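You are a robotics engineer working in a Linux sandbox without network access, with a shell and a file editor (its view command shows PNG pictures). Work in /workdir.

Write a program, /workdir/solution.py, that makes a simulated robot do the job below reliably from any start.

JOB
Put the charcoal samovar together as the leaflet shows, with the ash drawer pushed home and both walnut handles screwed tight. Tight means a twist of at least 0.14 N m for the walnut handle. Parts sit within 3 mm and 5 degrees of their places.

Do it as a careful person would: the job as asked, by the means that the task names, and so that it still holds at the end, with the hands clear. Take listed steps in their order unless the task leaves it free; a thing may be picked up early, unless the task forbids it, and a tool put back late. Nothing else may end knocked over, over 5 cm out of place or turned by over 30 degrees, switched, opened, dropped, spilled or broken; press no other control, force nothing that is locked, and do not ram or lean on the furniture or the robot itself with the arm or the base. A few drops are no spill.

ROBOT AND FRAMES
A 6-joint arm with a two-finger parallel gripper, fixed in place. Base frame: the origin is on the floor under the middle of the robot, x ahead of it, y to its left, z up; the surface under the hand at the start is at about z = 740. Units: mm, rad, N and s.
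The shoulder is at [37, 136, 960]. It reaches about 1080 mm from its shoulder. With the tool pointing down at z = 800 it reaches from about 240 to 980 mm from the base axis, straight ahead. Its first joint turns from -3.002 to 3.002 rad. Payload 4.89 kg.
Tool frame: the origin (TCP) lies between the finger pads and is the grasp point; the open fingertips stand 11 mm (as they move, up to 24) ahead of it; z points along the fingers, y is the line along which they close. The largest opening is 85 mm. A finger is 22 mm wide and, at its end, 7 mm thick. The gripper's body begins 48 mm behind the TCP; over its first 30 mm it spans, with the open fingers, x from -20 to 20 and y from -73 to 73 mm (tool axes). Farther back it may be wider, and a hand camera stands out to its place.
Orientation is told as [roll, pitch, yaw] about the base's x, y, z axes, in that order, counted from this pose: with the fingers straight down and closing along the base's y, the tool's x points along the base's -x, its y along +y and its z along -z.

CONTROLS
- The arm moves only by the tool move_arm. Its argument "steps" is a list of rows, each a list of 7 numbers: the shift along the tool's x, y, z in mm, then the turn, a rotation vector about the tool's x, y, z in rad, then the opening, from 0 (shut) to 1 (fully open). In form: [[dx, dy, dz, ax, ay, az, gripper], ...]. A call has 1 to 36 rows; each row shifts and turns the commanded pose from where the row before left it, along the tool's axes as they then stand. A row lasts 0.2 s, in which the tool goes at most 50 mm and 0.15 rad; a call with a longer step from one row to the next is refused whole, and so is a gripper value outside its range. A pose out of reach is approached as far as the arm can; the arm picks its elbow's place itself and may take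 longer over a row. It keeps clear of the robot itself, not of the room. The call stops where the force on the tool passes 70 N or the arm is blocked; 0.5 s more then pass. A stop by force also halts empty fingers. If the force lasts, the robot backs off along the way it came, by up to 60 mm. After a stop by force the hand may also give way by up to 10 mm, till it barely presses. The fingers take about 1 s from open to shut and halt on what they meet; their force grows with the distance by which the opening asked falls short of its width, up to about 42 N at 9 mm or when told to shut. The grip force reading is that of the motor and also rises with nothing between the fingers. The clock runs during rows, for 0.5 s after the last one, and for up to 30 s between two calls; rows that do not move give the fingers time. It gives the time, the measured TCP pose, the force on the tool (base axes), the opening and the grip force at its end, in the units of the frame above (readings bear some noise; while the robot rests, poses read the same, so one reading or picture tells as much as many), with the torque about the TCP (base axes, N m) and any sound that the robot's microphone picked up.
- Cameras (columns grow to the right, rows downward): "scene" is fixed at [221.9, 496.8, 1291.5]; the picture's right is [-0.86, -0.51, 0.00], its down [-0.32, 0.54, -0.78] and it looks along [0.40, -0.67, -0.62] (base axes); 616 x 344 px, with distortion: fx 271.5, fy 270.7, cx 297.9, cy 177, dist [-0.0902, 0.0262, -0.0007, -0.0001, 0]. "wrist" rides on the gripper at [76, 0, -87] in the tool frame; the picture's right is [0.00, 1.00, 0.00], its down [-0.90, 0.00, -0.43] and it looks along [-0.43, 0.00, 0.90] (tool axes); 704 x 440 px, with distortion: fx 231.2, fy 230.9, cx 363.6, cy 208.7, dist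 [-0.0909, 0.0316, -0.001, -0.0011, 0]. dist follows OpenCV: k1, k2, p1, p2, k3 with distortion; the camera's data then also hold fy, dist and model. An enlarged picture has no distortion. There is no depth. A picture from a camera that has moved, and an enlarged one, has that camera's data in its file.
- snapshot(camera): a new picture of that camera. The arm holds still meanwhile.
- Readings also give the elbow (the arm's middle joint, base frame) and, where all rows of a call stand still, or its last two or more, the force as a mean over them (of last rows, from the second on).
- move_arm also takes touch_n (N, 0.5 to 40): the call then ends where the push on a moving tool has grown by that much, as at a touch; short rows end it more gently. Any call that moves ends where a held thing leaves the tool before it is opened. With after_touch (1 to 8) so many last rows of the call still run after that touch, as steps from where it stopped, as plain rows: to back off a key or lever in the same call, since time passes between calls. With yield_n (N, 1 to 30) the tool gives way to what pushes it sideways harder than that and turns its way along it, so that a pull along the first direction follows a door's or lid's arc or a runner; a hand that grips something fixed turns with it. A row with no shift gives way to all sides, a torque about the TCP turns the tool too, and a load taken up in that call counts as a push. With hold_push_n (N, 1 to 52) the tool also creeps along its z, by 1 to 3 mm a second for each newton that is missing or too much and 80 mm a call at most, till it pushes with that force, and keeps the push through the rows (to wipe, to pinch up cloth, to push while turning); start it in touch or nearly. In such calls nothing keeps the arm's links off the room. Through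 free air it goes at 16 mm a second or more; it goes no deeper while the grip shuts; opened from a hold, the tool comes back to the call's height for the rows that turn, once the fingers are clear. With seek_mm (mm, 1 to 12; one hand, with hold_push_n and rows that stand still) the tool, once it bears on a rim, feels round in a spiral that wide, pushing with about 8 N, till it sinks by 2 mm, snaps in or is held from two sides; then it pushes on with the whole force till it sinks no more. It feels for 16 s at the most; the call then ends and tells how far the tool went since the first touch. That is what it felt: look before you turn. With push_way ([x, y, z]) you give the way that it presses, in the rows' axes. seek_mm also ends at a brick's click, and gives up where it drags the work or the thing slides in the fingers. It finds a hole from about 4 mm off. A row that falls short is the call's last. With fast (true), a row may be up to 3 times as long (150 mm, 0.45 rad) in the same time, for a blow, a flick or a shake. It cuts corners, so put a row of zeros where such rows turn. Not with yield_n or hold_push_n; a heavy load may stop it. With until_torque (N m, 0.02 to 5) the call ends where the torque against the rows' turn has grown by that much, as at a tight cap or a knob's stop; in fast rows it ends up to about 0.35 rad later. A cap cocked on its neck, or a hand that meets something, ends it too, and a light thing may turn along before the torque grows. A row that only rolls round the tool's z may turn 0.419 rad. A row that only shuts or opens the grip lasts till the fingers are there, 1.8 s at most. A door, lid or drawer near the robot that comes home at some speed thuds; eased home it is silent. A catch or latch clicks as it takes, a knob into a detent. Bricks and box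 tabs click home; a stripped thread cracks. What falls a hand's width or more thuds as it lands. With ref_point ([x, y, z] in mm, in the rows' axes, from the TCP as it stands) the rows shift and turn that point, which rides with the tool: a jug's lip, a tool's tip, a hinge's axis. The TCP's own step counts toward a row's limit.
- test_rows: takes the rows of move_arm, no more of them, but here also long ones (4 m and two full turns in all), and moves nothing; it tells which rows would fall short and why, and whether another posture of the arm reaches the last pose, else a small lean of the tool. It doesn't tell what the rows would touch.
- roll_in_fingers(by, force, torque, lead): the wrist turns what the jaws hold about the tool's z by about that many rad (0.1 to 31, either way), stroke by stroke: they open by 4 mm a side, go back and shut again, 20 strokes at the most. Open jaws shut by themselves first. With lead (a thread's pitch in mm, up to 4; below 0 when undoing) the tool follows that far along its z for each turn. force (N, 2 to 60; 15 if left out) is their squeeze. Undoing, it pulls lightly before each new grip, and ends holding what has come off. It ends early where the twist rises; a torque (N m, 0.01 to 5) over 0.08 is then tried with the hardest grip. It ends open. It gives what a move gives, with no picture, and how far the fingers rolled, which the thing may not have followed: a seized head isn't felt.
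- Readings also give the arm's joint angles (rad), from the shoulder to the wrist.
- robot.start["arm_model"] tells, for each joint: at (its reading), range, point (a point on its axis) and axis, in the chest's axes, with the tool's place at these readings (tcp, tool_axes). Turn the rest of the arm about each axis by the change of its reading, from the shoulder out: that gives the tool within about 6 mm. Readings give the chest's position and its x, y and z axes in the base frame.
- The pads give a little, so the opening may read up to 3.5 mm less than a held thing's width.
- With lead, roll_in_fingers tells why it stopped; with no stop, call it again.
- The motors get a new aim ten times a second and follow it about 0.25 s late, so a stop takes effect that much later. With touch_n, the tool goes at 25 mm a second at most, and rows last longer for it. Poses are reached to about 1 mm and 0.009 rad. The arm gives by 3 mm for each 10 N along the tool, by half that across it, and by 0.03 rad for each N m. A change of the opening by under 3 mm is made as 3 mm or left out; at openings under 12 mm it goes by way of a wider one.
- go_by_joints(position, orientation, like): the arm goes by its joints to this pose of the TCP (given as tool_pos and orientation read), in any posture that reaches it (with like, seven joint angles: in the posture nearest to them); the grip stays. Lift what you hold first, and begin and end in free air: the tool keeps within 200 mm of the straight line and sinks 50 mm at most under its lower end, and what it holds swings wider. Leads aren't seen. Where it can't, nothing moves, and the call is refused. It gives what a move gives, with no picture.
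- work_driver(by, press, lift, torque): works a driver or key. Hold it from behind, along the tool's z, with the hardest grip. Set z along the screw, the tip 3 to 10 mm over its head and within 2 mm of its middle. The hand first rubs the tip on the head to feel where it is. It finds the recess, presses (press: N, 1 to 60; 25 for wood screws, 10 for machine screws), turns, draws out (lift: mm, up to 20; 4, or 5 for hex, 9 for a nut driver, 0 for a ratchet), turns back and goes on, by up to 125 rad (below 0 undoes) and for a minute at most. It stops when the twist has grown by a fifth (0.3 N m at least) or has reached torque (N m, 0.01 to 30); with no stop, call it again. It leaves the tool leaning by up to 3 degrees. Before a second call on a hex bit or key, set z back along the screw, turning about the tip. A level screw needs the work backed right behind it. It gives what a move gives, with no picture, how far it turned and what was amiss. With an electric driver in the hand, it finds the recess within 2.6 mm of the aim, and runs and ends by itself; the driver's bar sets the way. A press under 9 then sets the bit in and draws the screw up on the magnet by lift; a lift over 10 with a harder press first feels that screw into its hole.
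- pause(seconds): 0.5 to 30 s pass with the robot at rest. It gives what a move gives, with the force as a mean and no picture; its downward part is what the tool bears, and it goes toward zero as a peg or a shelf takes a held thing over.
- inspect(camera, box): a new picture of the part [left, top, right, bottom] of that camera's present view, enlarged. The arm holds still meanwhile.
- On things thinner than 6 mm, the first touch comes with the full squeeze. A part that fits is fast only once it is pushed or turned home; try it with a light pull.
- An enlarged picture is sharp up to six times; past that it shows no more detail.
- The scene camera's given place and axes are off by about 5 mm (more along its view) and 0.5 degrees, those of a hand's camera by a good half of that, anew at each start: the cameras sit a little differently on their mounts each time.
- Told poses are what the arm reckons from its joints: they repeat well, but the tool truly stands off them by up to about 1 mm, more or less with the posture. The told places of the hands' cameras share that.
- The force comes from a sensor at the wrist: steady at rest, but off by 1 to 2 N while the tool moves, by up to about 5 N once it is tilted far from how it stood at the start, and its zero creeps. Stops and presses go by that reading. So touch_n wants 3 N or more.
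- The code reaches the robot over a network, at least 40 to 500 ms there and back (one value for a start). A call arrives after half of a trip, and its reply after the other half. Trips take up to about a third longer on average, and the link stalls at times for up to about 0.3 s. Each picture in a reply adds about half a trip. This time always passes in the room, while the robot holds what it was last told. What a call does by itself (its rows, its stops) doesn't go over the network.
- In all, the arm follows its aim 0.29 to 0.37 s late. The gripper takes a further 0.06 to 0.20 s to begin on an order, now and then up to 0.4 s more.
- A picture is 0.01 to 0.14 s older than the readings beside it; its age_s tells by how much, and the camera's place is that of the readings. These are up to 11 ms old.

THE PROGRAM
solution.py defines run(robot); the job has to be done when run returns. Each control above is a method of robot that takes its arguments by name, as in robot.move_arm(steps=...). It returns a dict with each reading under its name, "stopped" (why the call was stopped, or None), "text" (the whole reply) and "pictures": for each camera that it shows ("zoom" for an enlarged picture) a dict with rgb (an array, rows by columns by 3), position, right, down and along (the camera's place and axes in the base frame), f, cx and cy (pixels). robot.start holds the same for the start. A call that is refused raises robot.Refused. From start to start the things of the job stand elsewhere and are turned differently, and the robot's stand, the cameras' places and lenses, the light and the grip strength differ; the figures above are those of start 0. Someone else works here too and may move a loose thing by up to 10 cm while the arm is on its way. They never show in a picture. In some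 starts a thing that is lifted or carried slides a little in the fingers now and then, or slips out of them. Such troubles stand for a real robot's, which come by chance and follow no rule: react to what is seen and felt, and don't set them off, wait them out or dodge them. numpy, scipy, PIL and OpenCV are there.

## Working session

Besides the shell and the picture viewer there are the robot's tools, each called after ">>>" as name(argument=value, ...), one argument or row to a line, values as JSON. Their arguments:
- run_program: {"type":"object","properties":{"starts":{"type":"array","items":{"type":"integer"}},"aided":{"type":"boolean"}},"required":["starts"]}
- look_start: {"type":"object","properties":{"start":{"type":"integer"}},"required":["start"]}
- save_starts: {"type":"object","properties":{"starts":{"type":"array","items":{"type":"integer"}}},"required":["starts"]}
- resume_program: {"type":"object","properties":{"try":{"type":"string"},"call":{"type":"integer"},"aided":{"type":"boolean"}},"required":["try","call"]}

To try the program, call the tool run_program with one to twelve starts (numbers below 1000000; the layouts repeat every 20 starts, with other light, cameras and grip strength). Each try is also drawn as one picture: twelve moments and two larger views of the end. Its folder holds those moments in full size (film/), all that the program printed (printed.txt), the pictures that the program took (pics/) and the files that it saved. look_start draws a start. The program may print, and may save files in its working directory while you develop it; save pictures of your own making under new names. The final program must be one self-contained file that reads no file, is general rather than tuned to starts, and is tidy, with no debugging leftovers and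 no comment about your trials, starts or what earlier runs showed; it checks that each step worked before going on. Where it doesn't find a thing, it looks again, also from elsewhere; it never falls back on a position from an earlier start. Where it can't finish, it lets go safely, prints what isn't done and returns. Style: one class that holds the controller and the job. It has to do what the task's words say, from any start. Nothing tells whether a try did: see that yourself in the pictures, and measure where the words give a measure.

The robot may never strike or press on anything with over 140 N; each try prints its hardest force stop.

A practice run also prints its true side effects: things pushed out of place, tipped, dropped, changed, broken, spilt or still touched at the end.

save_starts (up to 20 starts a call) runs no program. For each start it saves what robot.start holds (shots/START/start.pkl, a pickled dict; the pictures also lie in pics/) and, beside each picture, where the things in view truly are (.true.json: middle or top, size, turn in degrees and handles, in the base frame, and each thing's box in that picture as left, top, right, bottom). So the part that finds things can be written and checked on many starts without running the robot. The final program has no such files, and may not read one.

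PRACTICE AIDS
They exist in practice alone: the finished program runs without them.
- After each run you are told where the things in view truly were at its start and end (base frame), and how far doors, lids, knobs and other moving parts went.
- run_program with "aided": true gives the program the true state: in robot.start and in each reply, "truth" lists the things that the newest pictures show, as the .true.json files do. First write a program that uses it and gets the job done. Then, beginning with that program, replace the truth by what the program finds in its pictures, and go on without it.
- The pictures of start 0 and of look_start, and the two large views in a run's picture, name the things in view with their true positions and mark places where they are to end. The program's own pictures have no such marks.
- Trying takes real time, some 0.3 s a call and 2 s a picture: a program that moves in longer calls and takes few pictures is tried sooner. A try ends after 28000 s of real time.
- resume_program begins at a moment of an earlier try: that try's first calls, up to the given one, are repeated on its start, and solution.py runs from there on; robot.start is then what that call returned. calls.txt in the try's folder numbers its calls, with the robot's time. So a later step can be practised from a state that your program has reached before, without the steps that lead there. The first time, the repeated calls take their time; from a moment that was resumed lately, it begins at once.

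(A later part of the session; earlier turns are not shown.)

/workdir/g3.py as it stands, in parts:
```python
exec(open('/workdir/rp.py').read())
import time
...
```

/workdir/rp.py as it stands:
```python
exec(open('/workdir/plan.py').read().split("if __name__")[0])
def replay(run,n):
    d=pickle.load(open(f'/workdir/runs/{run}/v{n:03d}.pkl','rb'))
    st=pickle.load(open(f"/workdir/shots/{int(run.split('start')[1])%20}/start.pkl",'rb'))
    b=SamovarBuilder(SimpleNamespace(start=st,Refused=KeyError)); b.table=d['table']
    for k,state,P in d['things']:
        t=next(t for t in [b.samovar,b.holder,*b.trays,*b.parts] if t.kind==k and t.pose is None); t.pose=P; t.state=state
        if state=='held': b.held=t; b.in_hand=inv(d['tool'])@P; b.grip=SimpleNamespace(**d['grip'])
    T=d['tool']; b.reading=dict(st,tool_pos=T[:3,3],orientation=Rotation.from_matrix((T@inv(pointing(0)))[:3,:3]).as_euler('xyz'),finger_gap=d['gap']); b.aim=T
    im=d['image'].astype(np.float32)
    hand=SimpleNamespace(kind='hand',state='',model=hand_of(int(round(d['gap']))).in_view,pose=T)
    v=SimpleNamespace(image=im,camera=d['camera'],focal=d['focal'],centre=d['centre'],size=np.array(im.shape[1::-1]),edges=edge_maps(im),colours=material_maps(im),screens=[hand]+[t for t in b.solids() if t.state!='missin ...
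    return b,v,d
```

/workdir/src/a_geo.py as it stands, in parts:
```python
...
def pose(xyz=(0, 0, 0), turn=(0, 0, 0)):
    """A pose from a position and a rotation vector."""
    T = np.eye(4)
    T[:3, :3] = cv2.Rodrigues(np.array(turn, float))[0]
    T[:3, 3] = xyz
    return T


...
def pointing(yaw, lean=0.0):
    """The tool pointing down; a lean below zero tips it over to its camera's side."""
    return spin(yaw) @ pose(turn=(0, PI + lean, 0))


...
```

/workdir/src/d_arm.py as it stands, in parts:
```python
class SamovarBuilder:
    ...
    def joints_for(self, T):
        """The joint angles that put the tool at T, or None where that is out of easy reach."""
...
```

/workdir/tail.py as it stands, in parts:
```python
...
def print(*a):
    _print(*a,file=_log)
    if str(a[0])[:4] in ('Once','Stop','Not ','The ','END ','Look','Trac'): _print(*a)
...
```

```bash
cd /workdir; cp -r src src_015; grep -v '^   #.*move_arm' runs/015_start1/log.txt | cut -c1-330 | sed -n 20,90p
```

```text
   #22 picture 10 f=386
      cpu 20.5 | amovar:l s0.15 e0.79 c0.83 d[-0.4, 0.1, 1.9] t0/0 | tray:l s0.86 e0.90 c0.68 d[0.2, -0.4, -4.3] t0/0 | drawer:l s1.00 e0.71 c0.66 d[-0.1, -0.4, 0.1] t0/0 | ap key:l s1.00 e0.65 c0.70 d[-0.2, 0.3, -0.1] t0/0 | handle:l s1.00 e0.70 c0.70 d[-0.5, -0.1, 0.3] t0/0 | handle:l s1.00 e0.69 c0.65 d[-0.6, 0.2, 1.0] t91/90
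   #25 picture 11 f=482
PICK ash drawer [370.2, -258.5, 744.3] tilt 0.00 cost 0.85 open 38 [1.57 0.47 0.  ] -> [ 0.79  0.33 -0.33]
      cpu 3.1 | tray:l s0.71 e0.72 c0.80 d[0.2, -0.4, -4.3] t0/0 | drawer:l s1.00 e0.76 c0.76 d[0.2, -0.0, 0.1] t0/0 | ap key:l s1.00 e0.67 c0.75 d[0.0, -0.3, -0.1] t0/0 | handle:l s1.00 e0.76 c0.80 d[0.1, -0.6, 0.3] t0/0 | handle:l s0.99 e0.70 c0.65 d[-0.0, -0.7, 1.0] t91/90 |  crown:l s0.12 e0.46 c0.65 d[-0.7, 0.0, 0.3] t0/0
   #28 picture 12 f=511
      cpu 0.3 | tray:l s0.31 e0.85 c0.77 d[0.2, -0.4, -4.3] t0/0 | tray:l s0.67 e0.91 c0.55 d[-6.0, 573.3, -4.2] t0/0 | drawer:l s1.00 e0.76 c0.71 d[0.3, 0.8, 0.0] t0/0 | ap key:l s0.81 e0.70 c0.76 d[0.4, -0.1, -0.1] t0/0 | handle:l s0.50 e0.63 c0.65 d[-0.0, -0.7, 1.0] t91/90 | nk lid:l s0.90 e0.71 c0.63 d[-1.1, -0.1, 0.3] t0/0 
   #35 picture 13 f=1026
      in hand shift [0.8, -0.3, -0.1] turn [-0.004  0.002  0.   ]
      samovar True [0.0, 0.0, 0.0] -0.0
      cpu 0.2 | drawer:h s0.83 e0.65 c0.74 d[-0.1, -0.3, -0.3] t0/0
      push_home True off seat [-0.2, 0.2, 0.3]
   #41 picture 14 f=392
      samovar True [0.0, 0.0, 0.0] -0.0
SEATED False ash drawer off [-2.1, -1.8, -0.8] [-0.003  0.017 -0.   ]
      cpu 0.3 | amovar:l s0.63 e0.73 c0.96 d[-0.4, 0.1, 1.9] t0/0 | tray:l s0.39 e0.83 c0.46 d[0.0, -0.7, 0.8] t0/0 | drawer:l s0.64 e0.65 c0.84 d[-1.4, -1.0, 0.3] t1/0 | nk lid:l s0.14 e0.78 c0.30 d[-1.1, -0.1, 0.3] t0/0 | ot lid:l s0.80 e0.80 c0.65 d[-0.0, -0.5, 0.3] t0/0
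   #43 picture 15 f=483
      cpu 0.3 | amovar:l s0.61 e0.76 c0.83 d[-0.4, 0.1, 1.9] t0/0 | tray:l s0.13 e0.49 c0.76 d[0.2, -0.4, -4.3] t0/0 | drawer:l s0.25 e0.71 c0.71 d[0.8, 0.2, 0.1] t0/0
   #45 picture 16 f=483
SEATED True ash drawer off [1.7, 1.4, -1.0] [-0.    -0.    -0.014]
      cpu 0.3 | amovar:l s0.58 e0.77 c0.79 d[-0.4, 0.1, 1.9] t0/0 | tray:l s0.19 e0.72 c0.83 d[0.0, -0.7, 0.8] t0/0 | drawer:s s0.26 e0.69 c0.69 d[2.2, 2.0, 0.1] t0/0 | ot lid:l s0.45 e0.89 c0.97 d[-0.0, -0.5, 0.3] t0/0
   #47 picture 17 f=483
PICK drip bowl [359.7, 399.3, 744.3] tilt 0.00 cost 0.69 open 78 [ 0.27  0.12 -0.45] -> [-0.    0.   -0.47]
      cpu 12.3 | tray:l s0.65 e0.69 c0.71 d[0.0, -0.7, 0.8] t0/0 | p bowl:l s1.00 e0.78 c0.93 d[-0.3, 0.3, 0.2] t0/0 | nk lid:l s0.74 e0.81 c0.86 d[-1.1, -0.1, 0.3] t0/0 | teapot:l s0.97 e0.69 c0.81 d[0.3, -0.4, 0.2] t0/0 | ot lid:l s0.59 e0.88 c0.82 d[-0.0, -0.5, 0.3] t0/0
   #50 picture 18 f=709
      cpu 0.2 | tray:l s0.46 e0.63 c0.59 d[0.0, -0.7, 0.8] t0/0 | p bowl:l s1.00 e0.79 c0.79 d[0.4, 0.4, 0.0] t0/0 | nk lid:l s0.70 e0.55 c0.66 d[-1.1, -0.1, 0.3] t0/0
Once more: the drip bowl slipped.
   #56 picture 19 f=388
      cpu 0.2 | amovar:l s0.33 e0.85 c0.70  | tray:l s1.00 e0.84 c0.57 d[0.0, -0.7, 0.8] t0/0 | drawer:s s0.11 e0.63 c0.44 d[2.2, 2.0, 0.1] t0/0 | nk lid:l s1.00 e0.82 c0.76 d[-1.1, -0.1, 0.3] t0/0 | teapot:l s1.00 e0.71 c0.84 d[-0.1, 0.4, 0.2] t0/0 | ot lid:l s1.00 e0.77 c0.77 d[-0.0, -0.5, 0.3] t0/0
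   #58 picture 20 f=387
PICK drip bowl [358.9, 400.2, 744.3] tilt 0.00 cost 1.08 open 78 [2.36 0.44 0.44] -> [-0.    0.   -0.63]
      cpu 14.4 | tray:l s0.95 e0.82 c0.56 d[0.0, -0.7, 0.8] t0/0 | p bowl:l s1.00 e0.81 c0.87 d[-0.1, 0.2, 0.1] t0/0 | nk lid:l s1.00 e0.84 c0.73 d[-0.8, -0.6, 0.3] t0/0 | teapot:l s1.00 e0.74 c0.84 d[-0.1, 0.0, 0.3] t0/0 | ot lid:l s1.00 e0.81 c0.72 d[-0.0, -0.5, 0.3] t0/0
   #61 picture 21 f=698
      cpu 0.2 | p bowl:l s1.00 e0.76 c0.92 d[-0.6, 1.0, 0.2] t0/0
Once more: a place is out of reach.
   #71 picture 22 f=480
      cpu 0.2 | tray:l s0.63 e0.64 c0.71 d[0.0, -0.7, 0.8] t0/0 | p bowl:l s1.00 e0.78 c0.93 d[-0.2, -0.4, 0.2] t0/0 | nk lid:l s0.74 e0.81 c0.87 d[-0.8, -0.6, 0.3] t0/0 | teapot:l s0.95 e0.68 c0.81 d[0.2, -1.0, 0.2] t0/0 | ot lid:l s0.59 e0.89 c0.85 d[-0.0, -0.5, 0.3] t0/0
   #73 picture 23 f=483
PICK drip bowl [358.8, 400.8, 744.3] tilt 0.00 cost 1.08 open 78 [2.35 0.45 0.44] -> [-0.    0.   -0.63]
      cpu 10.4 | tray:l s0.56 e0.77 c0.59 d[0.0, -0.7, 0.8] t0/0 | p bowl:l s1.00 e0.82 c0.91 d[-0.2, -0.2, 0.2] t0/0 | nk lid:l s1.00 e0.81 c0.79 d[-0.6, -0.5, 0.3] t0/0 | teapot:l s0.59 e0.74 c0.91 d[0.2, -1.0, 0.2] t0/0
   #76 picture 24 f=701
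      cpu 0.2 | p bowl:l s1.00 e0.77 c0.91 d[-1.0, 0.5, 0.1] t0/0
Once more: a place is out of reach.
   #86 picture 25 f=483
      cpu 0.3 | tray:l s0.63 e0.63 c0.71 d[0.0, -0.7, 0.8] t0/0 | p bowl:l s1.00 e0.78 c0.93 d[-0.6, 0.5, 0.2] t0/0 | nk lid:l s0.74 e0.83 c0.88 d[-0.6, -0.5, 0.3] t0/0 | teapot:l s0.96 e0.69 c0.80 d[-0.1, -0.6, 0.2] t0/0 | ot lid:l s0.58 e0.88 c0.86 d[-0.0, -0.5, 0.3] t0/0
   #88 picture 26 f=480
PICK drip bowl [358.6, 400.5, 744.3] tilt 0.00 cost 1.09 open 78 [2.36 0.44 0.45] -> [-0.    0.   -0.63]
      cpu 11.3 | tray:l s0.56 e0.73 c0.58 d[0.0, -0.7, 0.8] t0/0 | p bowl:l s1.00 e0.81 c0.90 d[-0.4, 0.5, 0.2] t0/0 | nk lid:l s1.00 e0.81 c0.79 d[-0.6, -0.3, 0.3] t0/0 | teapot:l s0.59 e0.73 c0.90 d[-0.1, -0.6, 0.2] t0/0
   #91 picture 27 f=695
      cpu 0.2 | p bowl:l s1.00 e0.75 c0.93 d[-1.2, 0.9, 0.4] t0/0
Once more: a place is out of reach.
   #102 picture 28 f=480
      cpu 0.3 | tray:l s0.65 e0.66 c0.71 d[-1.0, -0.7, 0.8] t0/0 | p bowl:l s1.00 e0.78 c0.93 d[-0.0, 0.2, 0.2] t0/0 | nk lid:l s0.74 e0.83 c0.87 d[-0.6, -0.3, 0.3] t0/0 | teapot:l s0.97 e0.70 c0.79 d[0.0, -0.5, 0.2] t0/0 | ot lid:l s0.55 e0.90 c0.84 d[-0.0, -0.5, 0.3] t0/0
   #104 picture 29 f=483
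PICK drip bowl [357.0, 400.1, 744.3] tilt 0.00 cost 1.08 open 78 [2.35 0.45 0.44] -> [-0.    0.   -0.63]
      cpu 11.6 | tray:l s0.56 e0.75 c0.57 d[-1.0, -0.7, 0.8] t0/0 | p bowl:l s1.00 e0.81 c0.90 d[0.0, 0.1, 0.2] t0/0 | nk lid:l s1.00 e0.80 c0.79 d[-0.7, -0.3, 0.3] t0/0 | teapot:l s0.60 e0.75 c0.89 d[0.0, -0.5, 0.2] t0/0
   #107 picture 30 f=702
      cpu 0.2 | p bowl:l s1.00 e0.75 c0.91 d[-0.5, 0.6, -0.0] t0/0
Once more: a place is out of reach.
   #118 picture 31 f=482
      cpu 0.3 | tray:l s0.66 e0.68 c0.72 d[-1.0, -0.7, 0.8] t0/0 | p bowl:l s1.00 e0.79 c0.92 d[-0.1, 0.0, 0.1] t0/0 | nk lid:l s0.74 e0.84 c0.89 d[-0.7, -0.3, 0.3] t0/0 | teapot:l s0.97 e0.70 c0.83 d[-0.1, -0.5, 0.2] t0/0 | ot lid:l s0.55 e0.90 c0.85 d[-0.0, -0.5, 0.3] t0/0
   #120 picture 32 f=485
PICK drip bowl [356.9, 400.2, 744.3] tilt 0.00 cost 1.09 open 78 [2.37 0.44 0.45] -> [-0.    0.   -0.63]
      cpu 8.5 | tray:l s0.56 e0.79 c0.57 d[-1.0, -0.7, 0.8] t0/0 | p bowl:l s1.00 e0.83 c0.90 d[-0.1, 0.2, 0.2] t0/0 | nk lid:l s1.00 e0.81 c0.81 d[-0.7, -0.2, 0.3] t0/0 | teapot:l s0.63 e0.75 c0.90 d[-0.1, -0.5, 0.2] t0/0
   #123 picture 33 f=701
      cpu 0.2 | p bowl:l s1.00 e0.75 c0.92 d[-0.7, 0.8, 0.3] t0/0
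Once more: a place is out of reach.
   #134 picture 34 f=485
      cpu 0.2 | tray:l s0.66 e0.66 c0.71 d[-1.0, -0.7, 0.8] t0/0 | p bowl:l s1.00 e0.78 c0.92 d[-0.6, 0.0, 0.2] t0/0 | nk lid:l s0.74 e0.83 c0.87 d[-0.7, -0.2, 0.3] t0/0 | teapot:l s0.97 e0.70 c0.82 d[-0.0, -0.4, 0.3] t0/0 | ot lid:l s0.52 e0.90 c0.83 d[-0.0, -0.5, 0.3] t0/0
   #136 picture 35 f=482
PICK drip bowl [356.5, 399.8, 744.3] tilt 0.00 cost 1.09 open 78 [2.37 0.44 0.45] -> [-0.    0.   -0.63]
```

View /workdir/runs/015_start0/film.png

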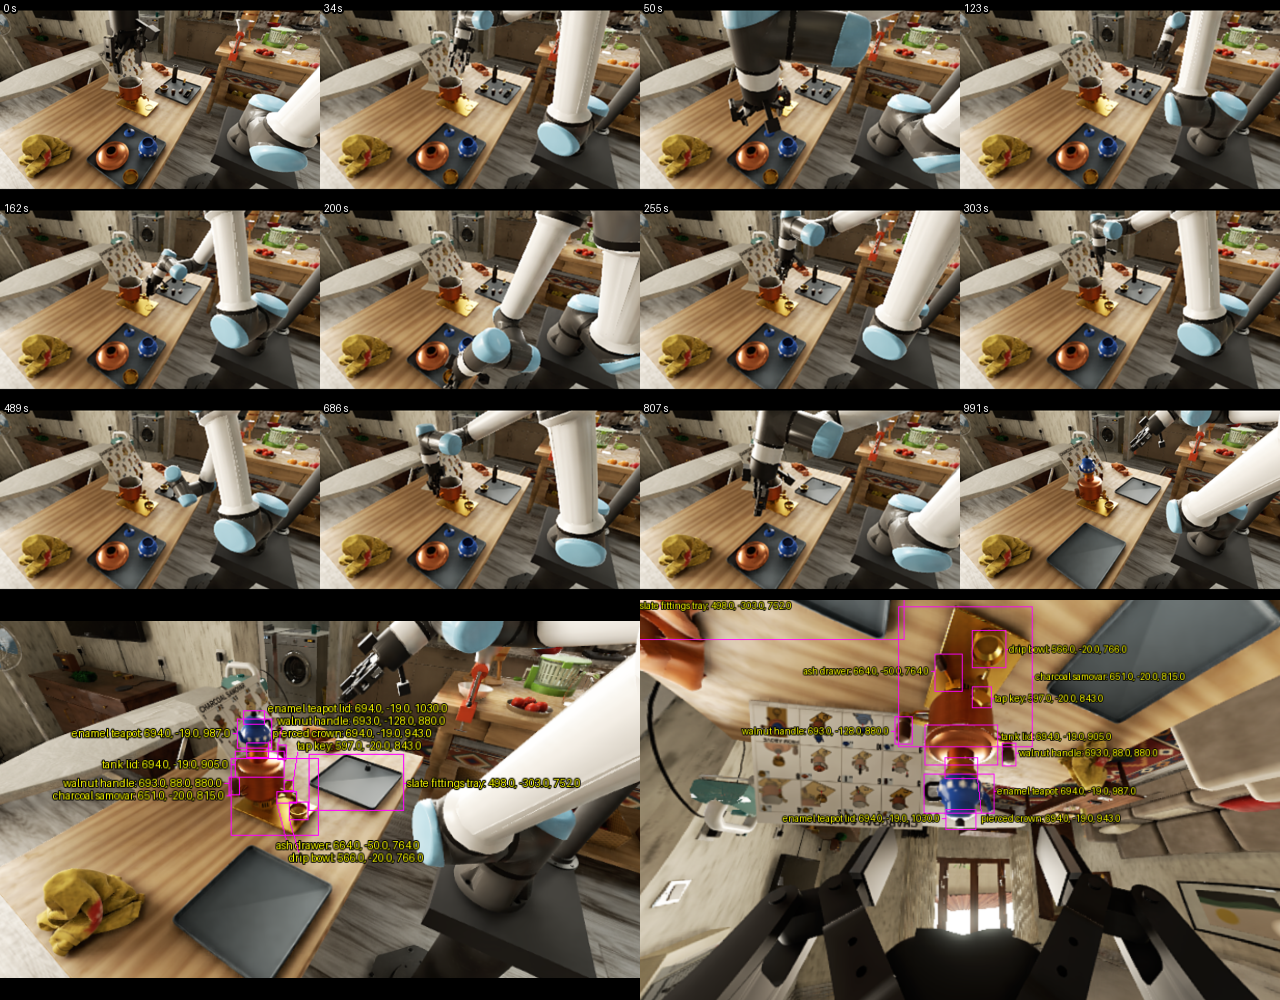

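```bash
cd /workdir; grep -n -B8 -A3 'slipped' runs/015_start1/log.txt runs/015_start0/log.txt | cut -c1-260; sed -n '/picture 21/,/picture 22/p' runs/015_start1/log.txt | cut -c1-200; cat > t.py <<'E'
exec(open('/workdir/rp.py').read())
b,v,d=replay('015_start1',21)
print(b.links['range'],b.links['at'])
for x in range(400,520,15):
    T=pose((x,30,785))@pointing(0,-0.63); j=b.joints_for(T); print(x,None if j is None else j.round(2))
E
python t.py
```

```text
runs/015_start1/log.txt-74-   #48 t183 move_arm n10  [330.5, 390.6, 926.7] [-0.003, -0.473, 0.264] F[0.5, 0.6, 0.6] gap 78.4   
runs/015_start1/log.txt-75-   #49 t188 move_arm n22 {'touch_n': 8} [331.2, 391.1, 823.8] [-0.003, -0.473, 0.264] F[0.1, 0.4, 0.4] gap 78.4   
runs/015_start1/log.txt-76-   #50 picture 18 f=709
runs/015_start1/log.txt-77-      cpu 0.2 | tray:l s0.46 e0.63 c0.59 d[0.0, -0.7, 0.8] t0/0 | p bowl:l s1.00 e0.79 c0.79 d[0.4, 0.4, 0.0] t0/0 | nk lid:l s0.70 e0.55 c0.66 d[-1.1, -0.1, 0.3] t0/0
runs/015_start1/log.txt-78-   #51 t190 move_arm n4  [338.0, 393.5, 809.4] [0.005, -0.468, 0.269] F[0.2, 0.5, 0.5] gap 78.4   
runs/015_start1/log.txt-79-   #52 t193 move_arm n8 {'touch_n': 6} [353.2, 397.4, 778.2] [-0.004, -0.473, 0.263] F[-0.1, 0.3, 1.0] gap 78.4   
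runs/015_start1/log.txt-80-   #53 t195 move_arm n2  [353.2, 397.5, 778.4] [-0.004, -0.473, 0.263] F[-0.2, 0.5, 0.6] gap 53.6   
runs/015_start1/log.txt-81-   #54 t196 move_arm n31  [352.6, 397.2, 843.4] [-0.002, -0.473, 0.263] F[-0.1, 0.1, 0.2] gap 32.8  stopped in row 5: the held thing left the tool; the commanded pose is  
runs/015_start1/log.txt:82:Once more: the drip bowl slipped.
runs/015_start1/log.txt-83-   #55 t199 move_arm n12  [299.5, 399.3, 1010.2] [0.002, -0.298, 0.0] F[0.3, 0.0, 0.3] gap 85.2   
runs/015_start1/log.txt-84-   #56 picture 19 f=388
runs/015_start1/log.txt-85-      cpu 0.2 | amovar:l s0.33 e0.85 c0.70  | tray:l s1.00 e0.84 c0.57 d[0.0, -0.7, 0.8] t0/0 | drawer:s s0.11 e0.63 c0.44 d[2.2, 2.0, 0.1] t0/0 | nk lid:l s1.00 e0.82 c0.76 d[-1.1, -0.1, 0.3] t0/0 | teapot:l s1.00 e0.71 c0.84 d[-0.1
--
runs/015_start0/log.txt-238-   #156 t783 move_arm n10  [533.7, 322.2, 924.4] [-0.002, 0.0, 0.014] F[-0.8, 0.3, -0.2] gap 74.1   
runs/015_start0/log.txt-239-   #157 t788 move_arm n19 {'touch_n': 8} [533.7, 322.5, 840.2] [0.004, 0.002, 0.014] F[0.0, -0.2, 0.3] gap 74.1   
runs/015_start0/log.txt-240-   #158 picture 41 f=382
runs/015_start0/log.txt-241-      cpu 0.3 | tray:l s0.38 e0.76 c0.35 d[0.3, 0.3, 0.4] t0/0 | nk lid:l s1.00 e0.79 c0.72 d[-0.1, 1.3, 0.2] t0/0 | teapot:l s0.15 e0.76 c0.89 d[-0.4, 1.0, -0.1] t0/0 | ot lid:l s1.00 e0.82 c0.83 d[0.4, 1.1, -0.1] t0/0
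runs/015_start0/log.txt-242-   #159 t791 move_arm n4  [534.0, 322.2, 824.6] [-0.002, 0.0, 0.014] F[-0.4, -0.5, 0.0] gap 74.1   
runs/015_start0/log.txt-243-   #160 t794 move_arm n9 {'touch_n': 6} [533.9, 322.5, 788.6] [-0.002, 0.0, 0.014] F[-0.1, -0.2, -0.4] gap 74.1   
runs/015_start0/log.txt-244-   #161 t796 move_arm n2  [533.8, 322.3, 788.8] [-0.004, -0.002, 0.014] F[-1.0, 0.4, 0.2] gap 52.0   
runs/015_start0/log.txt-245-   #162 t798 move_arm n29  [536.7, 315.9, 820.4] [0.005, 0.002, 0.016] F[0.0, -0.4, 0.3] gap 25.2  stopped in row 5: the held thing left the tool; the commanded pose is  
runs/015_start0/log.txt:246:Once more: the tank lid slipped.
runs/015_start0/log.txt-247-   #163 t802 move_arm n13  [476.4, 315.0, 1018.0] [0.0, -0.302, 0.0] F[0.0, 0.0, -0.3] gap 85.3   
runs/015_start0/log.txt-248-   #164 picture 42 f=387
runs/015_start0/log.txt-249-      cpu 0.2 | amovar:l s0.44 e0.74 c0.87  | tray:l s0.94 e0.84 c0.59 d[0.3, 0.3, 0.4] t0/0 | drawer:s s0.08 e0.75 c0.22 d[-1.1, 0.2, 0.3] t0/0 | p bowl:s s0.18 e0.70 c0.26 d[1.5, 0.8, -0.8] t0/0 | teapot:l s1.00 e0.77 c0.81 d[-0.6
   #61 picture 21 f=698
      cpu 0.2 | p bowl:l s1.00 e0.76 c0.92 d[-0.6, 1.0, 0.2] t0/0
   #62 t230 move_arm n4  [378.8, 379.8, 805.6] [0.007, -0.624, 2.346] F[1.4, 0.7, 1.1] gap 78.4   
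   #63 t232 move_arm n8 {'touch_n': 6} [365.9, 394.3, 777.6] [-0.002, -0.633, 2.36] F[1.8, 0.7, 1.0] gap 78.4   
   #64 t234 move_arm n2  [366.1, 394.2, 777.9] [-0.002, -0.633, 2.36] F[1.4, 0.8, 1.0] gap 55.2   
Once more: a place is out of reach.
   #65 t236 move_arm n4 {'touch_n': 15} [365.9, 394.2, 786.9] [-0.002, -0.633, 2.36] F[1.4, 1.0, -0.2] gap 55.2   
   #66 t238 move_arm n8  [365.8, 394.3, 808.6] [-0.002, -0.633, 2.36] F[1.7, 1.0, -0.2] gap 55.2   
   #67 t241 move_arm n10 {'touch_n': 4} [365.7, 394.4, 777.6] [-0.002, -0.633, 2.36] F[1.5, 0.8, 1.6] gap 55.2  stopped in row 10: the force on the tool changed by as much as was ask 
   #68 t242 move_arm n2  [365.7, 394.4, 777.7] [-0.002, -0.635, 2.36] F[1.8, 0.8, 0.8] gap 78.0   
   #69 t245 move_arm n9  [386.2, 373.6, 817.7] [-0.002, -0.634, 2.36] F[1.7, 1.2, 0.6] gap 78.0   
   #70 t251 move_arm n29  [335.2, 403.2, 938.2] [-0.002, -0.302, 0.0] F[0.1, 0.6, -0.2] gap 85.2   
   #71 picture 22 f=480
[[-2.96706  2.96706]
 [-1.65806  1.95477]
 [ 0.       0.     ]
 [ 0.03491  2.86234]
 [-1.15192  4.76475]
 [-2.96706  2.96706]
 [-3.05433  3.05433]] [ 0.14434 -0.10437  0.       1.86157  1.7579   1.57062  0.14364]
400 None
415 None
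430 None
445 None
460 None
475 [-0.4   0.62  0.    2.76  3.96  1.34 -0.33]
490 [-0.38  0.6  -0.    2.71  3.91  1.35 -0.31]
505 [-0.36  0.6   0.    2.67  3.87  1.36 -0.29]
```

```bash
cd /workdir; for s in 0 3 8; do echo == $s; grep -E 'SEATED|push_home|in hand|samovar (True|False)|PICK|LAG|roll_in|Once' runs/015_start$s/log.txt | cut -c1-190; done
```

```text
== 0
PICK ash drawer [417.8, -294.2, 744.0] tilt 0.00 cost 0.82 open 38 [ 1.48  0.47 -0.04] -> [ 0.78  0.33 -0.33]
      in hand shift [1.7, 1.4, -1.8] turn [ 0.004  0.009 -0.002]
      samovar True [0.0, 0.0, 0.0] -0.0
      in hand shift [-0.2, 0.1, 0.7] turn [-0.008 -0.005  0.002]
      samovar True [0.0, 0.0, 0.0] -0.0
      push_home True off seat [-1.5, -1.1, 0.6]
      samovar True [0.0, 0.0, 0.0] -0.0
SEATED True ash drawer off [-0.5, -1.4, -0.2] [ 0.004 -0.002 -0.007]
PICK drip bowl [405.4, 360.8, 744.0] tilt 0.00 cost 0.70 open 78 [ 0.27  0.13 -0.45] -> [-0.   -0.   -0.47]
      in hand shift [-0.6, 0.4, 0.4] turn [ 0.001 -0.004 -0.001]
      samovar True [0.0, 0.0, 0.0] -0.0
      push_home True off seat [0.8, -0.7, 0.2]
      samovar True [0.0, 0.0, 0.0] -0.0
SEATED True drip bowl off [0.6, -0.3, -0.3] [ 0.001 -0.005  0.   ]
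PICK tap key [490.3, -387.6, 743.9] tilt 0.00 cost 0.03 open 54 [-0.08 -0.01 -0.16] -> [-0.   -0.   -0.16]
      in hand shift [-0.6, 0.5, 0.3] turn [0.018 0.003 0.001]
      samovar True [-0.1, -0.1, 0.0] -0.0009
      push_home True off seat [0.4, -0.3, -1.1]
      samovar True [0.0, 0.0, 0.0] 0.0
SEATED True tap key off [-0.0, -0.5, -0.6] [-0.002 -0.001 -0.007]
PICK walnut handle [504.0, -223.0, 743.9] tilt 0.00 cost 0.00 open 49 [0.01 0.   0.  ] -> [ 0.78 -0.   -0.  ]
      in hand shift [-0.8, 0.8, 1.4] turn [ 0.003 -0.001  0.   ]
      samovar True [0.2, 0.8, -0.2] 0.0018
      push_home True off seat [-0.1, 0.2, 6.2]
   #94 t373 roll_in_fingers n0 {'by': 31, 'force': 15, 'torque': 0.2, 'lead': 1.0} [693.2, -127.7, 908.1] [0.0, 0.002, -3.051] F[-0.2, -0.4, -0.1] gap 39.3 19.548  
   #95 t438 roll_in_fingers n0 {'by': 31, 'force': 15, 'torque': 0.2, 'lead': 1.0} [693.0, -127.7, 907.1] [0.0, 0.002, -3.054] F[0.0, 0.1, -0.2] gap 39.3 15.708  
   #96 t464 roll_in_fingers n0 {'by': 31, 'force': 15, 'torque': 0.2, 'lead': 1.0} [693.1, -127.6, 907.2] [0.0, 0.005, -1.341] F[-0.4, -0.2, 0.0] gap 39.3 2.251 the twist at the wrist rose t
      samovar True [0.0, 0.0, 0.0] 0.0
SEATED True walnut handle off [-0.2, -0.5, 0.0] [0.007 0.001 0.   ]
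PICK walnut handle [473.4, -295.5, 757.2] tilt 1.56 cost 2.06 open 49 [-1.45 -0.77 -0.1 ] -> [0.   0.   0.79]
      in hand shift [-1.0, 0.7, 0.4] turn [-0.001  0.008 -0.004]
PICK walnut handle [470.2, -275.0, 743.9] tilt 0.00 cost 0.00 open 49 [ 0. -0.  0.] -> [-0.79  0.   -0.  ]
      in hand shift [-0.4, 0.3, 0.4] turn [-0.001  0.001  0.   ]
      samovar True [0.1, -0.4, -0.1] -0.002
      push_home True off seat [0.2, -0.3, 6.0]
   #130 t621 roll_in_fingers n0 {'by': 31, 'force': 15, 'torque': 0.2, 'lead': 1.0} [693.3, 88.7, 907.7] [0.017, 0.0, -2.709] F[-0.1, -0.2, 0.2] gap 39.3 17.628  
   #131 t686 roll_in_fingers n0 {'by': 31, 'force': 15, 'torque': 0.2, 'lead': 1.0} [692.4, 88.0, 905.3] [0.014, 0.0, -2.707] F[0.0, 0.0, 0.5] gap 39.3 15.708  
   #132 t722 roll_in_fingers n0 {'by': 31, 'force': 15, 'torque': 0.2, 'lead': 1.0} [693.2, 88.5, 905.1] [-0.019, 0.0, 0.27] F[-0.1, 0.4, -0.1] gap 39.3 3.979 the twist at the wrist rose to 
      samovar True [0.0, 0.0, 0.0] 0.0
SEATED True walnut handle off [-0.7, 0.3, 0.0] [ 0.013 -0.005  0.   ]
PICK fire pipe [570.7, -384.5, 743.9] tilt 0.00 cost 0.00 open 58 [ 0. -0.  0.] -> [-0.  0. -0.]
      in hand shift [0.1, 0.5, 0.5] turn [ 0.006  0.003 -0.   ]
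      samovar True [-0.2, 0.2, 0.2] 0.0015
      push_home True off seat [0.3, 0.8, -0.4]
      samovar True [0.0, 0.0, 0.0] -0.0
SEATED True fire pipe off [-0.5, 0.6, -0.4] [-0.003  0.009 -0.   ]
PICK tank lid [533.8, 322.2, 744.0] tilt 0.00 cost 0.00 open 74 [ 0.01  0.   -0.  ] -> [-0.  0. -0.]
Once more: the tank lid slipped.
PICK tank lid [533.5, 322.0, 743.9] tilt 0.00 cost 0.00 open 74 [-0.  0.  0.] -> [-0.  0. -0.]
      in hand shift [-0.5, 0.8, -0.2] turn [0.    0.001 0.002]
      samovar True [0.0, 0.0, 0.0] -0.0
      push_home True off seat [0.4, -0.3, 0.3]
      samovar True [0.0, 0.0, 0.0] -0.0
SEATED True tank lid off [1.2, 0.4, 0.0] [-0.002 -0.002 -0.   ]
PICK pierced crown [581.3, -234.8, 743.9] tilt 0.00 cost 0.00 open 82 [ 0.01 -0.    0.  ] -> [-0.  0. -0.]
      in hand shift [0.1, 0.8, -0.1] turn [0.002 0.004 0.   ]
      samovar True [0.0, 0.0, 0.0] -0.0
      push_home True off seat [0.5, 0.3, 0.2]
      samovar True [0.0, 0.0, 0.0] -0.0
SEATED True pierced crown off [1.4, 1.1, -0.3] [-0.006  0.001 -0.   ]
PICK teapot [416.6, 223.6, 743.9] tilt 0.00 cost 0.00 open 74 [-0.01  0.    0.  ] -> [-0.  0. -0.]
      in hand shift [-0.0, 1.0, 0.3] turn [ 0.009 -0.002  0.002]
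      samovar True [0.0, 0.0, 0.0] -0.0
      push_home True off seat [-0.0, 0.2, -0.3]
      samovar True [0.0, 0.0, 0.0] -0.0
SEATED True teapot off [1.5, 1.1, -0.2] [ 0.001  0.003 -0.   ]
PICK teapot lid [548.3, 188.8, 743.9] tilt 0.00 cost 0.00 open 38 [0.01 0.   0.  ] -> [-0.  0. -0.]
      in hand shift [0.1, 0.4, -0.2] turn [ 0.002 -0.004  0.   ]
      samovar True [0.0, 0.0, 0.0] -0.0
      in hand shift [-0.0, 0.4, 0.1] turn [ 0.003 -0.002 -0.   ]
      samovar True [0.0, 0.0, 0.0] -0.0
      push_home True off seat [-0.3, 0.6, 0.1]
      samovar True [0.0, 0.0, 0.0] -0.0
SEATED True teapot lid off [1.7, 1.1, -0.5] [-0.001 -0.001  0.   ]
== 3
PICK ash drawer [520.5, -407.7, 744.1] tilt 0.00 cost 0.85 open 38 [1.57 0.47 0.  ] -> [ 0.79  0.33 -0.33]
      in hand shift [0.7, 0.8, 1.9] turn [ 0.004  0.018 -0.01 ]
      samovar True [0.0, 0.0, 0.0] 0.0
      push_home True off seat [-1.0, -0.4, -1.2]
      samovar True [0.0, 0.0, 0.0] 0.0
SEATED True ash drawer off [-0.7, -1.6, -1.2] [0.005 0.01  0.001]
PICK drip bowl [520.9, 270.3, 744.1] tilt 0.00 cost 0.69 open 78 [ 0.27  0.13 -0.45] -> [ 0.    0.   -0.47]
      in hand shift [-0.8, 0.5, -0.1] turn [ 0.    -0.006 -0.   ]
      samovar True [0.0, 0.0, 0.0] 0.0
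      push_home True off seat [0.4, 0.2, 0.5]
      samovar True [0.0, 0.0, 0.0] 0.0
SEATED True drip bowl off [0.6, -0.2, -0.5] [-0.    -0.006 -0.   ]
PICK tap key [600.7, -494.5, 744.1] tilt 0.00 cost 0.01 open 54 [-0.01 -0.   -0.16] -> [ 0.    0.   -0.16]
      in hand shift [-0.3, 0.4, 0.4] turn [0.011 0.019 0.001]
      samovar True [0.5, 0.2, 0.0] -0.0015
      push_home True off seat [-0.3, 0.3, -1.0]
      samovar True [0.0, 0.0, 0.0] -0.0
SEATED True tap key off [-0.7, 0.2, -0.4] [-0.001  0.008 -0.015]
PICK walnut handle [600.1, -329.3, 744.1] tilt 0.00 cost 0.00 open 49 [ 0.  0. -0.] -> [ 0.78 -0.   -0.  ]
      in hand shift [-0.2, 0.1, 0.3] turn [-0.002  0.002 -0.   ]
      samovar True [-0.6, 0.5, -0.2] 0.0014
      push_home True off seat [0.0, -0.2, 6.2]
   #99 t377 roll_in_fingers n0 {'by': 31, 'force': 15, 'torque': 0.2, 'lead': 1.0} [792.9, -227.7, 905.7] [0.009, 0.0, -3.054] F[-0.7, -0.3, 0.1] gap 40.8 19.548  
   #100 t443 roll_in_fingers n0 {'by': 31, 'force': 15, 'torque': 0.2, 'lead': 1.0} [793.4, -227.5, 903.7] [0.01, 0.0, -3.051] F[-1.3, -0.9, 0.4] gap 40.8 15.708  
   #101 t468 roll_in_fingers n0 {'by': 31, 'force': 15, 'torque': 0.2, 'lead': 1.0} [793.0, -227.5, 903.8] [0.002, -0.008, -1.394] F[-0.1, -0.6, 0.6] gap 40.8 2.199 the twist at the wrist ro
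      samovar True [0.0, 0.0, 0.0] 0.0
SEATED True walnut handle off [0.3, -0.5, -0.0] [ 0.011 -0.004  0.   ]
PICK walnut handle [576.1, -405.3, 757.7] tilt 1.58 cost 2.71 open 49 [-1.37 -0.76 -0.24] -> [0.   0.   0.79]
      in hand shift [-0.4, 0.4, -1.2] turn [0.002 0.007 0.003]
PICK walnut handle [570.1, -385.0, 744.1] tilt 0.00 cost 0.00 open 49 [ 0.01  0.   -0.  ] -> [-0.78  0.   -0.  ]
      in hand shift [-0.1, 0.4, 0.8] turn [0.001 0.002 0.001]
      samovar True [0.5, -1.1, -0.1] 0.0003
      push_home True off seat [-0.2, -0.1, 5.7]
   #135 t618 roll_in_fingers n0 {'by': 31, 'force': 15, 'torque': 0.2, 'lead': 1.0} [792.2, -11.8, 907.8] [0.002, 0.007, -2.871] F[-0.2, -0.6, 0.4] gap 40.5 17.802  
   #136 t683 roll_in_fingers n0 {'by': 31, 'force': 15, 'torque': 0.2, 'lead': 1.0} [792.2, -11.7, 907.2] [0.0, 0.014, -2.871] F[-0.2, 0.2, -0.1] gap 39.5 15.708  
   #137 t719 roll_in_fingers n0 {'by': 31, 'force': 15, 'torque': 0.2, 'lead': 1.0} [792.6, -11.7, 907.3] [0.003, -0.01, 0.347] F[0.0, -0.7, 0.0] gap 39.5 3.927 the twist at the wrist rose t
      samovar True [0.0, 0.0, 0.0] -0.0
SEATED True walnut handle off [-1.0, 0.8, -0.4] [ 0.012 -0.013  0.   ]
PICK fire pipe [680.4, -484.5, 744.1] tilt 0.00 cost 0.00 open 58 [ 0. -0.  0.] -> [ 0.  0. -0.]
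      in hand shift [-0.5, 0.1, 1.1] turn [ 0.004  0.005 -0.   ]
      samovar True [-0.5, 0.7, 0.3] 0.0014
      push_home True off seat [0.7, 0.3, -1.1]
      samovar True [0.0, 0.0, 0.0] -0.0
SEATED True fire pipe off [-0.9, 0.5, -0.5] [-0.003  0.011  0.   ]
PICK tank lid [647.5, 226.2, 744.3] tilt 0.00 cost 0.00 open 74 [-0.  0. -0.] -> [ 0.  0. -0.]
      in hand shift [-0.8, -0.0, 1.6] turn [ 0.001  0.003 -0.001]
      samovar True [0.0, 0.0, 0.0] -0.0
      push_home True off seat [0.5, -0.3, 0.1]
      samovar True [0.0, 0.0, 0.0] -0.0
SEATED True tank lid off [0.2, 0.5, 0.1] [-0.001  0.003 -0.   ]
PICK pierced crown [684.2, -396.5, 744.0] tilt 0.00 cost 0.01 open 82 [-0.02 -0.    0.  ] -> [ 0.  0. -0.]
      in hand shift [0.1, 0.2, -0.6] turn [ 0.003  0.009 -0.001]
      samovar True [0.0, 0.0, 0.0] -0.0
      in hand shift [-0.2, -0.2, 0.1] turn [ 0.001  0.    -0.002]
      samovar True [0.0, 0.0, 0.0] -0.0
      push_home True off seat [-0.1, 0.3, 0.1]
      samovar True [0.0, 0.0, 0.0] -0.0
SEATED True pierced crown off [0.2, 1.1, -0.6] [-0.005  0.008 -0.   ]
PICK teapot [526.5, 132.9, 744.1] tilt 0.00 cost 0.02 open 74 [-0.05 -0.    0.  ] -> [ 0.  0. -0.]
      in hand shift [-0.2, -0.1, 0.5] turn [ 0.002  0.002 -0.002]
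      samovar True [0.0, 0.0, 0.0] -0.0
      push_home True off seat [-0.9, 0.1, -0.5]
      samovar True [0.0, 0.0, 0.0] -0.0
SEATED True teapot off [-0.3, 1.5, -0.7] [-0.001  0.007 -0.001]
PICK teapot lid [656.5, 92.5, 744.1] tilt 0.00 cost 0.00 open 38 [ 0.01 -0.   -0.  ] -> [ 0.  0. -0.]
      in hand shift [0.2, 0.3, 0.2] turn [ 0.003 -0.012  0.   ]
      samovar True [0.0, 0.0, 0.0] -0.0
      push_home True off seat [-0.0, -0.0, -0.6]
      samovar True [0.0, 0.0, 0.0] -0.0
SEATED True teapot lid off [0.0, 1.4, -0.4] [ 0.003 -0.003 -0.   ]
== 8
PICK ash drawer [412.7, -403.3, 743.3] tilt 0.00 cost 0.84 open 38 [ 1.54  0.47 -0.02] -> [ 0.79  0.33 -0.33]
      in hand shift [0.1, 0.9, -0.0] turn [ 0.009  0.003 -0.006]
      samovar True [0.0, 0.0, 0.0] -0.0
      push_home True off seat [0.6, 0.9, 0.1]
      samovar True [0.0, 0.0, 0.0] -0.0
SEATED True ash drawer off [-0.6, -1.0, -0.3] [ 0.001  0.003 -0.004]
PICK drip bowl [412.3, 246.1, 743.4] tilt 0.00 cost 0.69 open 78 [ 0.27  0.12 -0.45] -> [ 0.    0.   -0.47]
      in hand shift [-0.1, 0.3, 0.4] turn [-0.    -0.007  0.001]
      samovar True [0.0, 0.0, 0.0] -0.0
      push_home True off seat [0.8, -0.2, 0.2]
      samovar True [0.0, 0.0, 0.0] -0.0
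SEATED True drip bowl off [0.7, -0.0, -0.5] [ 0.    -0.004 -0.   ]
PICK tap key [489.6, -493.3, 743.3] tilt 0.00 cost 0.01 open 54 [-0.04 -0.01 -0.16] -> [ 0.    0.   -0.16]
      in hand shift [-0.4, 0.3, 0.5] turn [ 0.014  0.013 -0.   ]
      samovar True [0.0, 0.2, 0.1] -0.0016
      push_home True off seat [0.9, 0.1, -1.5]
      samovar True [0.0, 0.0, 0.0] 0.0
SEATED True tap key off [0.4, -0.4, -0.8] [ 0.001  0.017 -0.003]
PICK walnut handle [495.5, -328.3, 743.4] tilt 0.00 cost 0.00 open 49 [-0.01  0.    0.  ] -> [ 0.78 -0.    0.  ]
      in hand shift [-0.5, 0.6, 2.8] turn [-0.    -0.002 -0.   ]
      samovar True [0.1, 0.4, -0.3] 0.0013
      push_home True off seat [0.6, -0.4, 7.9]
   #92 t348 roll_in_fingers n0 {'by': 31, 'force': 15, 'torque': 0.2, 'lead': 1.0} [693.5, -228.0, 911.9] [-0.014, 0.005, 3.051] F[0.4, 0.1, 0.2] gap 39.1 19.722  
   #93 t411 roll_in_fingers n0 {'by': 31, 'force': 15, 'torque': 0.2, 'lead': 1.0} [693.2, -227.7, 911.0] [0.005, 0.009, 3.046] F[-0.1, -1.1, 0.6] gap 39.1 15.708  
   #94 t448 roll_in_fingers n0 {'by': 31, 'force': 15, 'torque': 0.2, 'lead': 1.0} [693.1, -227.7, 910.6] [0.015, 0.003, -2.131] F[0.0, -0.5, 0.2] gap 39.5 5.323 the twist at the wrist rose 
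      samovar True [0.0, 0.0, 0.0] -0.0
SEATED True walnut handle off [1.2, -0.5, 0.1] [-0.01  -0.018 -0.   ]
PICK walnut handle [548.7, -383.9, 756.2] tilt 1.55 cost 4.62 open 49 [1.82 0.21 0.35] -> [ 3.14 -0.   -1.26]
      in hand shift [-0.8, 0.5, -0.8] turn [-0.001 -0.002 -0.004]
PICK walnut handle [448.1, -406.2, 743.4] tilt 0.00 cost 0.00 open 49 [ 0. -0.  0.] -> [0.79 0.   0.  ]
      in hand shift [-0.6, 0.7, 0.4] turn [-0.001  0.003 -0.   ]
      samovar True [0.0, 0.0, 0.0] -0.0
      push_home True off seat [-0.4, -0.0, 5.7]
   #128 t607 roll_in_fingers n0 {'by': 31, 'force': 15, 'torque': 0.2, 'lead': 1.0} [692.5, -11.8, 904.7] [0.002, 0.012, -2.881] F[-0.7, -0.8, 0.7] gap 39.1 19.373  
   #129 t671 roll_in_fingers n0 {'by': 31, 'force': 15, 'torque': 0.2, 'lead': 1.0} [692.3, -11.5, 902.9] [0.012, -0.002, -2.876] F[0.3, -0.7, 0.7] gap 39.1 15.708  
   #130 t697 roll_in_fingers n0 {'by': 31, 'force': 15, 'torque': 0.2, 'lead': 1.0} [692.6, -11.5, 903.0] [0.003, -0.012, -1.452] F[0.4, -1.1, 1.1] gap 39.1 2.356 the twist at the wrist rose
      samovar True [0.0, 0.0, 0.0] -0.0
SEATED True walnut handle off [-0.1, -0.2, 0.8] [ 0.001  0.001 -0.   ]
PICK fire pipe [570.0, -486.3, 743.3] tilt 0.00 cost 0.01 open 58 [ 0.03 -0.    0.  ] -> [-0.  0.  0.]
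      in hand shift [-0.7, 0.3, 0.7] turn [-0.001  0.005  0.   ]
      samovar True [0.1, -0.4, 0.1] 0.0024
      push_home True off seat [0.5, 0.4, -0.7]
      samovar True [0.0, 0.0, 0.0] -0.0
SEATED True fire pipe off [-1.0, -0.2, -0.7] [-0.002  0.007  0.   ]
PICK tank lid [541.2, 210.0, 743.4] tilt 0.00 cost 0.00 open 74 [-0.01  0.   -0.  ] -> [ 0.  0. -0.]
      in hand shift [0.2, 0.1, 2.4] turn [-0.002  0.002  0.   ]
      samovar True [0.0, 0.0, 0.0] -0.0
      push_home True off seat [1.0, -0.8, -0.3]
      samovar True [0.0, 0.0, 0.0] -0.0
SEATED True tank lid off [0.1, -0.8, -0.2] [0.    0.001 0.   ]
PICK pierced crown [573.3, -336.1, 743.3] tilt 0.00 cost 0.01 open 82 [ 0.02 -0.    0.  ] -> [ 0.  0. -0.]
      in hand shift [-0.1, 0.1, -0.2] turn [ 0.002  0.005 -0.001]
      samovar True [0.0, 0.0, 0.0] -0.0
      in hand shift [-0.0, 0.1, -0.2] turn [-0.001  0.001 -0.002]
      samovar True [0.0, 0.0, 0.0] -0.0
      push_home True off seat [0.6, -0.3, -0.0]
      samovar True [0.0, 0.0, 0.0] -0.0
SEATED True pierced crown off [0.4, -0.3, -0.8] [-0.003  0.004  0.   ]
PICK teapot [425.7, 109.3, 743.4] tilt 0.00 cost 0.00 open 74 [ 0.01 -0.    0.  ] -> [ 0.  0. -0.]
      in hand shift [-0.3, 0.4, 0.8] turn [-0.002  0.001 -0.001]
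      samovar True [0.0, 0.0, 0.0] -0.0
      push_home True off seat [-0.2, -0.4, -0.9]
      samovar True [0.0, 0.0, 0.0] -0.0
SEATED True teapot off [-0.4, -1.2, -0.7] [-0.001  0.005 -0.003]
PICK teapot lid [558.0, 76.8, 743.4] tilt 0.00 cost 0.00 open 38 [ 0.02 -0.   -0.  ] -> [ 0.  0. -0.]
      in hand shift [0.2, 0.2, 0.2] turn [-0.002 -0.011  0.   ]
      samovar True [0.0, 0.0, 0.0] -0.0
      push_home True off seat [-0.1, -0.6, -0.6]
      samovar True [0.0, 0.0, 0.0] -0.0
SEATED True teapot lid off [-0.2, -1.5, -0.5] [ 0.001  0.002 -0.   ]
```

```bash
cd /workdir; grep -h -B2 'left the tool' runs/*/log.txt | cut -c1-210; ls runs; cat runs/015_start0/calls.txt | sed -n 158,166p | cut -c1-250; grep -h 'sound\|hear' runs/015*/log.txt | cut -c1-220 | head -20
```

```text
   #53 t195 move_arm n8 {'touch_n': 6} [513.6, 268.1, 776.4] [0.007, -0.628, 0.26] F[-0.2, -0.1, 1.7] gap 78.0   
   #54 t196 move_arm n2  [513.6, 268.2, 776.6] [0.0, -0.63, 0.266] F[-1.2, -0.1, 1.8] gap 53.2   
   #55 t203 move_arm n31  [609.1, -120.3, 848.2] [0.002, -0.626, -0.002] F[-0.9, 0.0, 1.8] gap 33.2  stopped in row 30: the held thing left the tool; the commanded pose is 
--
   #160 t794 move_arm n9 {'touch_n': 6} [533.9, 322.5, 788.6] [-0.002, 0.0, 0.014] F[-0.1, -0.2, -0.4] gap 74.1   
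   #161 t796 move_arm n2  [533.8, 322.3, 788.8] [-0.004, -0.002, 0.014] F[-1.0, 0.4, 0.2] gap 52.0   
   #162 t798 move_arm n29  [536.7, 315.9, 820.4] [0.005, 0.002, 0.016] F[0.0, -0.4, 0.3] gap 25.2  stopped in row 5: the held thing left the tool; the commanded pose is  
--
   #52 t193 move_arm n8 {'touch_n': 6} [353.2, 397.4, 778.2] [-0.004, -0.473, 0.263] F[-0.1, 0.3, 1.0] gap 78.4   
   #53 t195 move_arm n2  [353.2, 397.5, 778.4] [-0.004, -0.473, 0.263] F[-0.2, 0.5, 0.6] gap 53.6   
   #54 t196 move_arm n31  [352.6, 397.2, 843.4] [-0.002, -0.473, 0.263] F[-0.1, 0.1, 0.2] gap 32.8  stopped in row 5: the held thing left the tool; the commanded pose is  
002_start1
003_start3
004_start3
005_start3
006_start3
007_start3
008_start3
009_start3
010_start3
011_start20
011_start22
011_start25
011_start32
012_start21
012_start24
012_start26
012_start27
012_start28
012_start29
012_start30
012_start31
012_start33
012_start34
012_start36
012_start37
013_start1
013_start12
013_start2
013_start3
014_start0
014_start1
014_start3
014_start8
015_start0
015_start1
015_start3
015_start8
158 788.6 s inspect
159 791.1 s move_arm
160 793.9 s move_arm
161 796.5 s move_arm
162 798.3 s move_arm
163 801.9 s move_arm
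164 802.3 s inspect
165 806.6 s move_arm
166 807.0 s inspect
```

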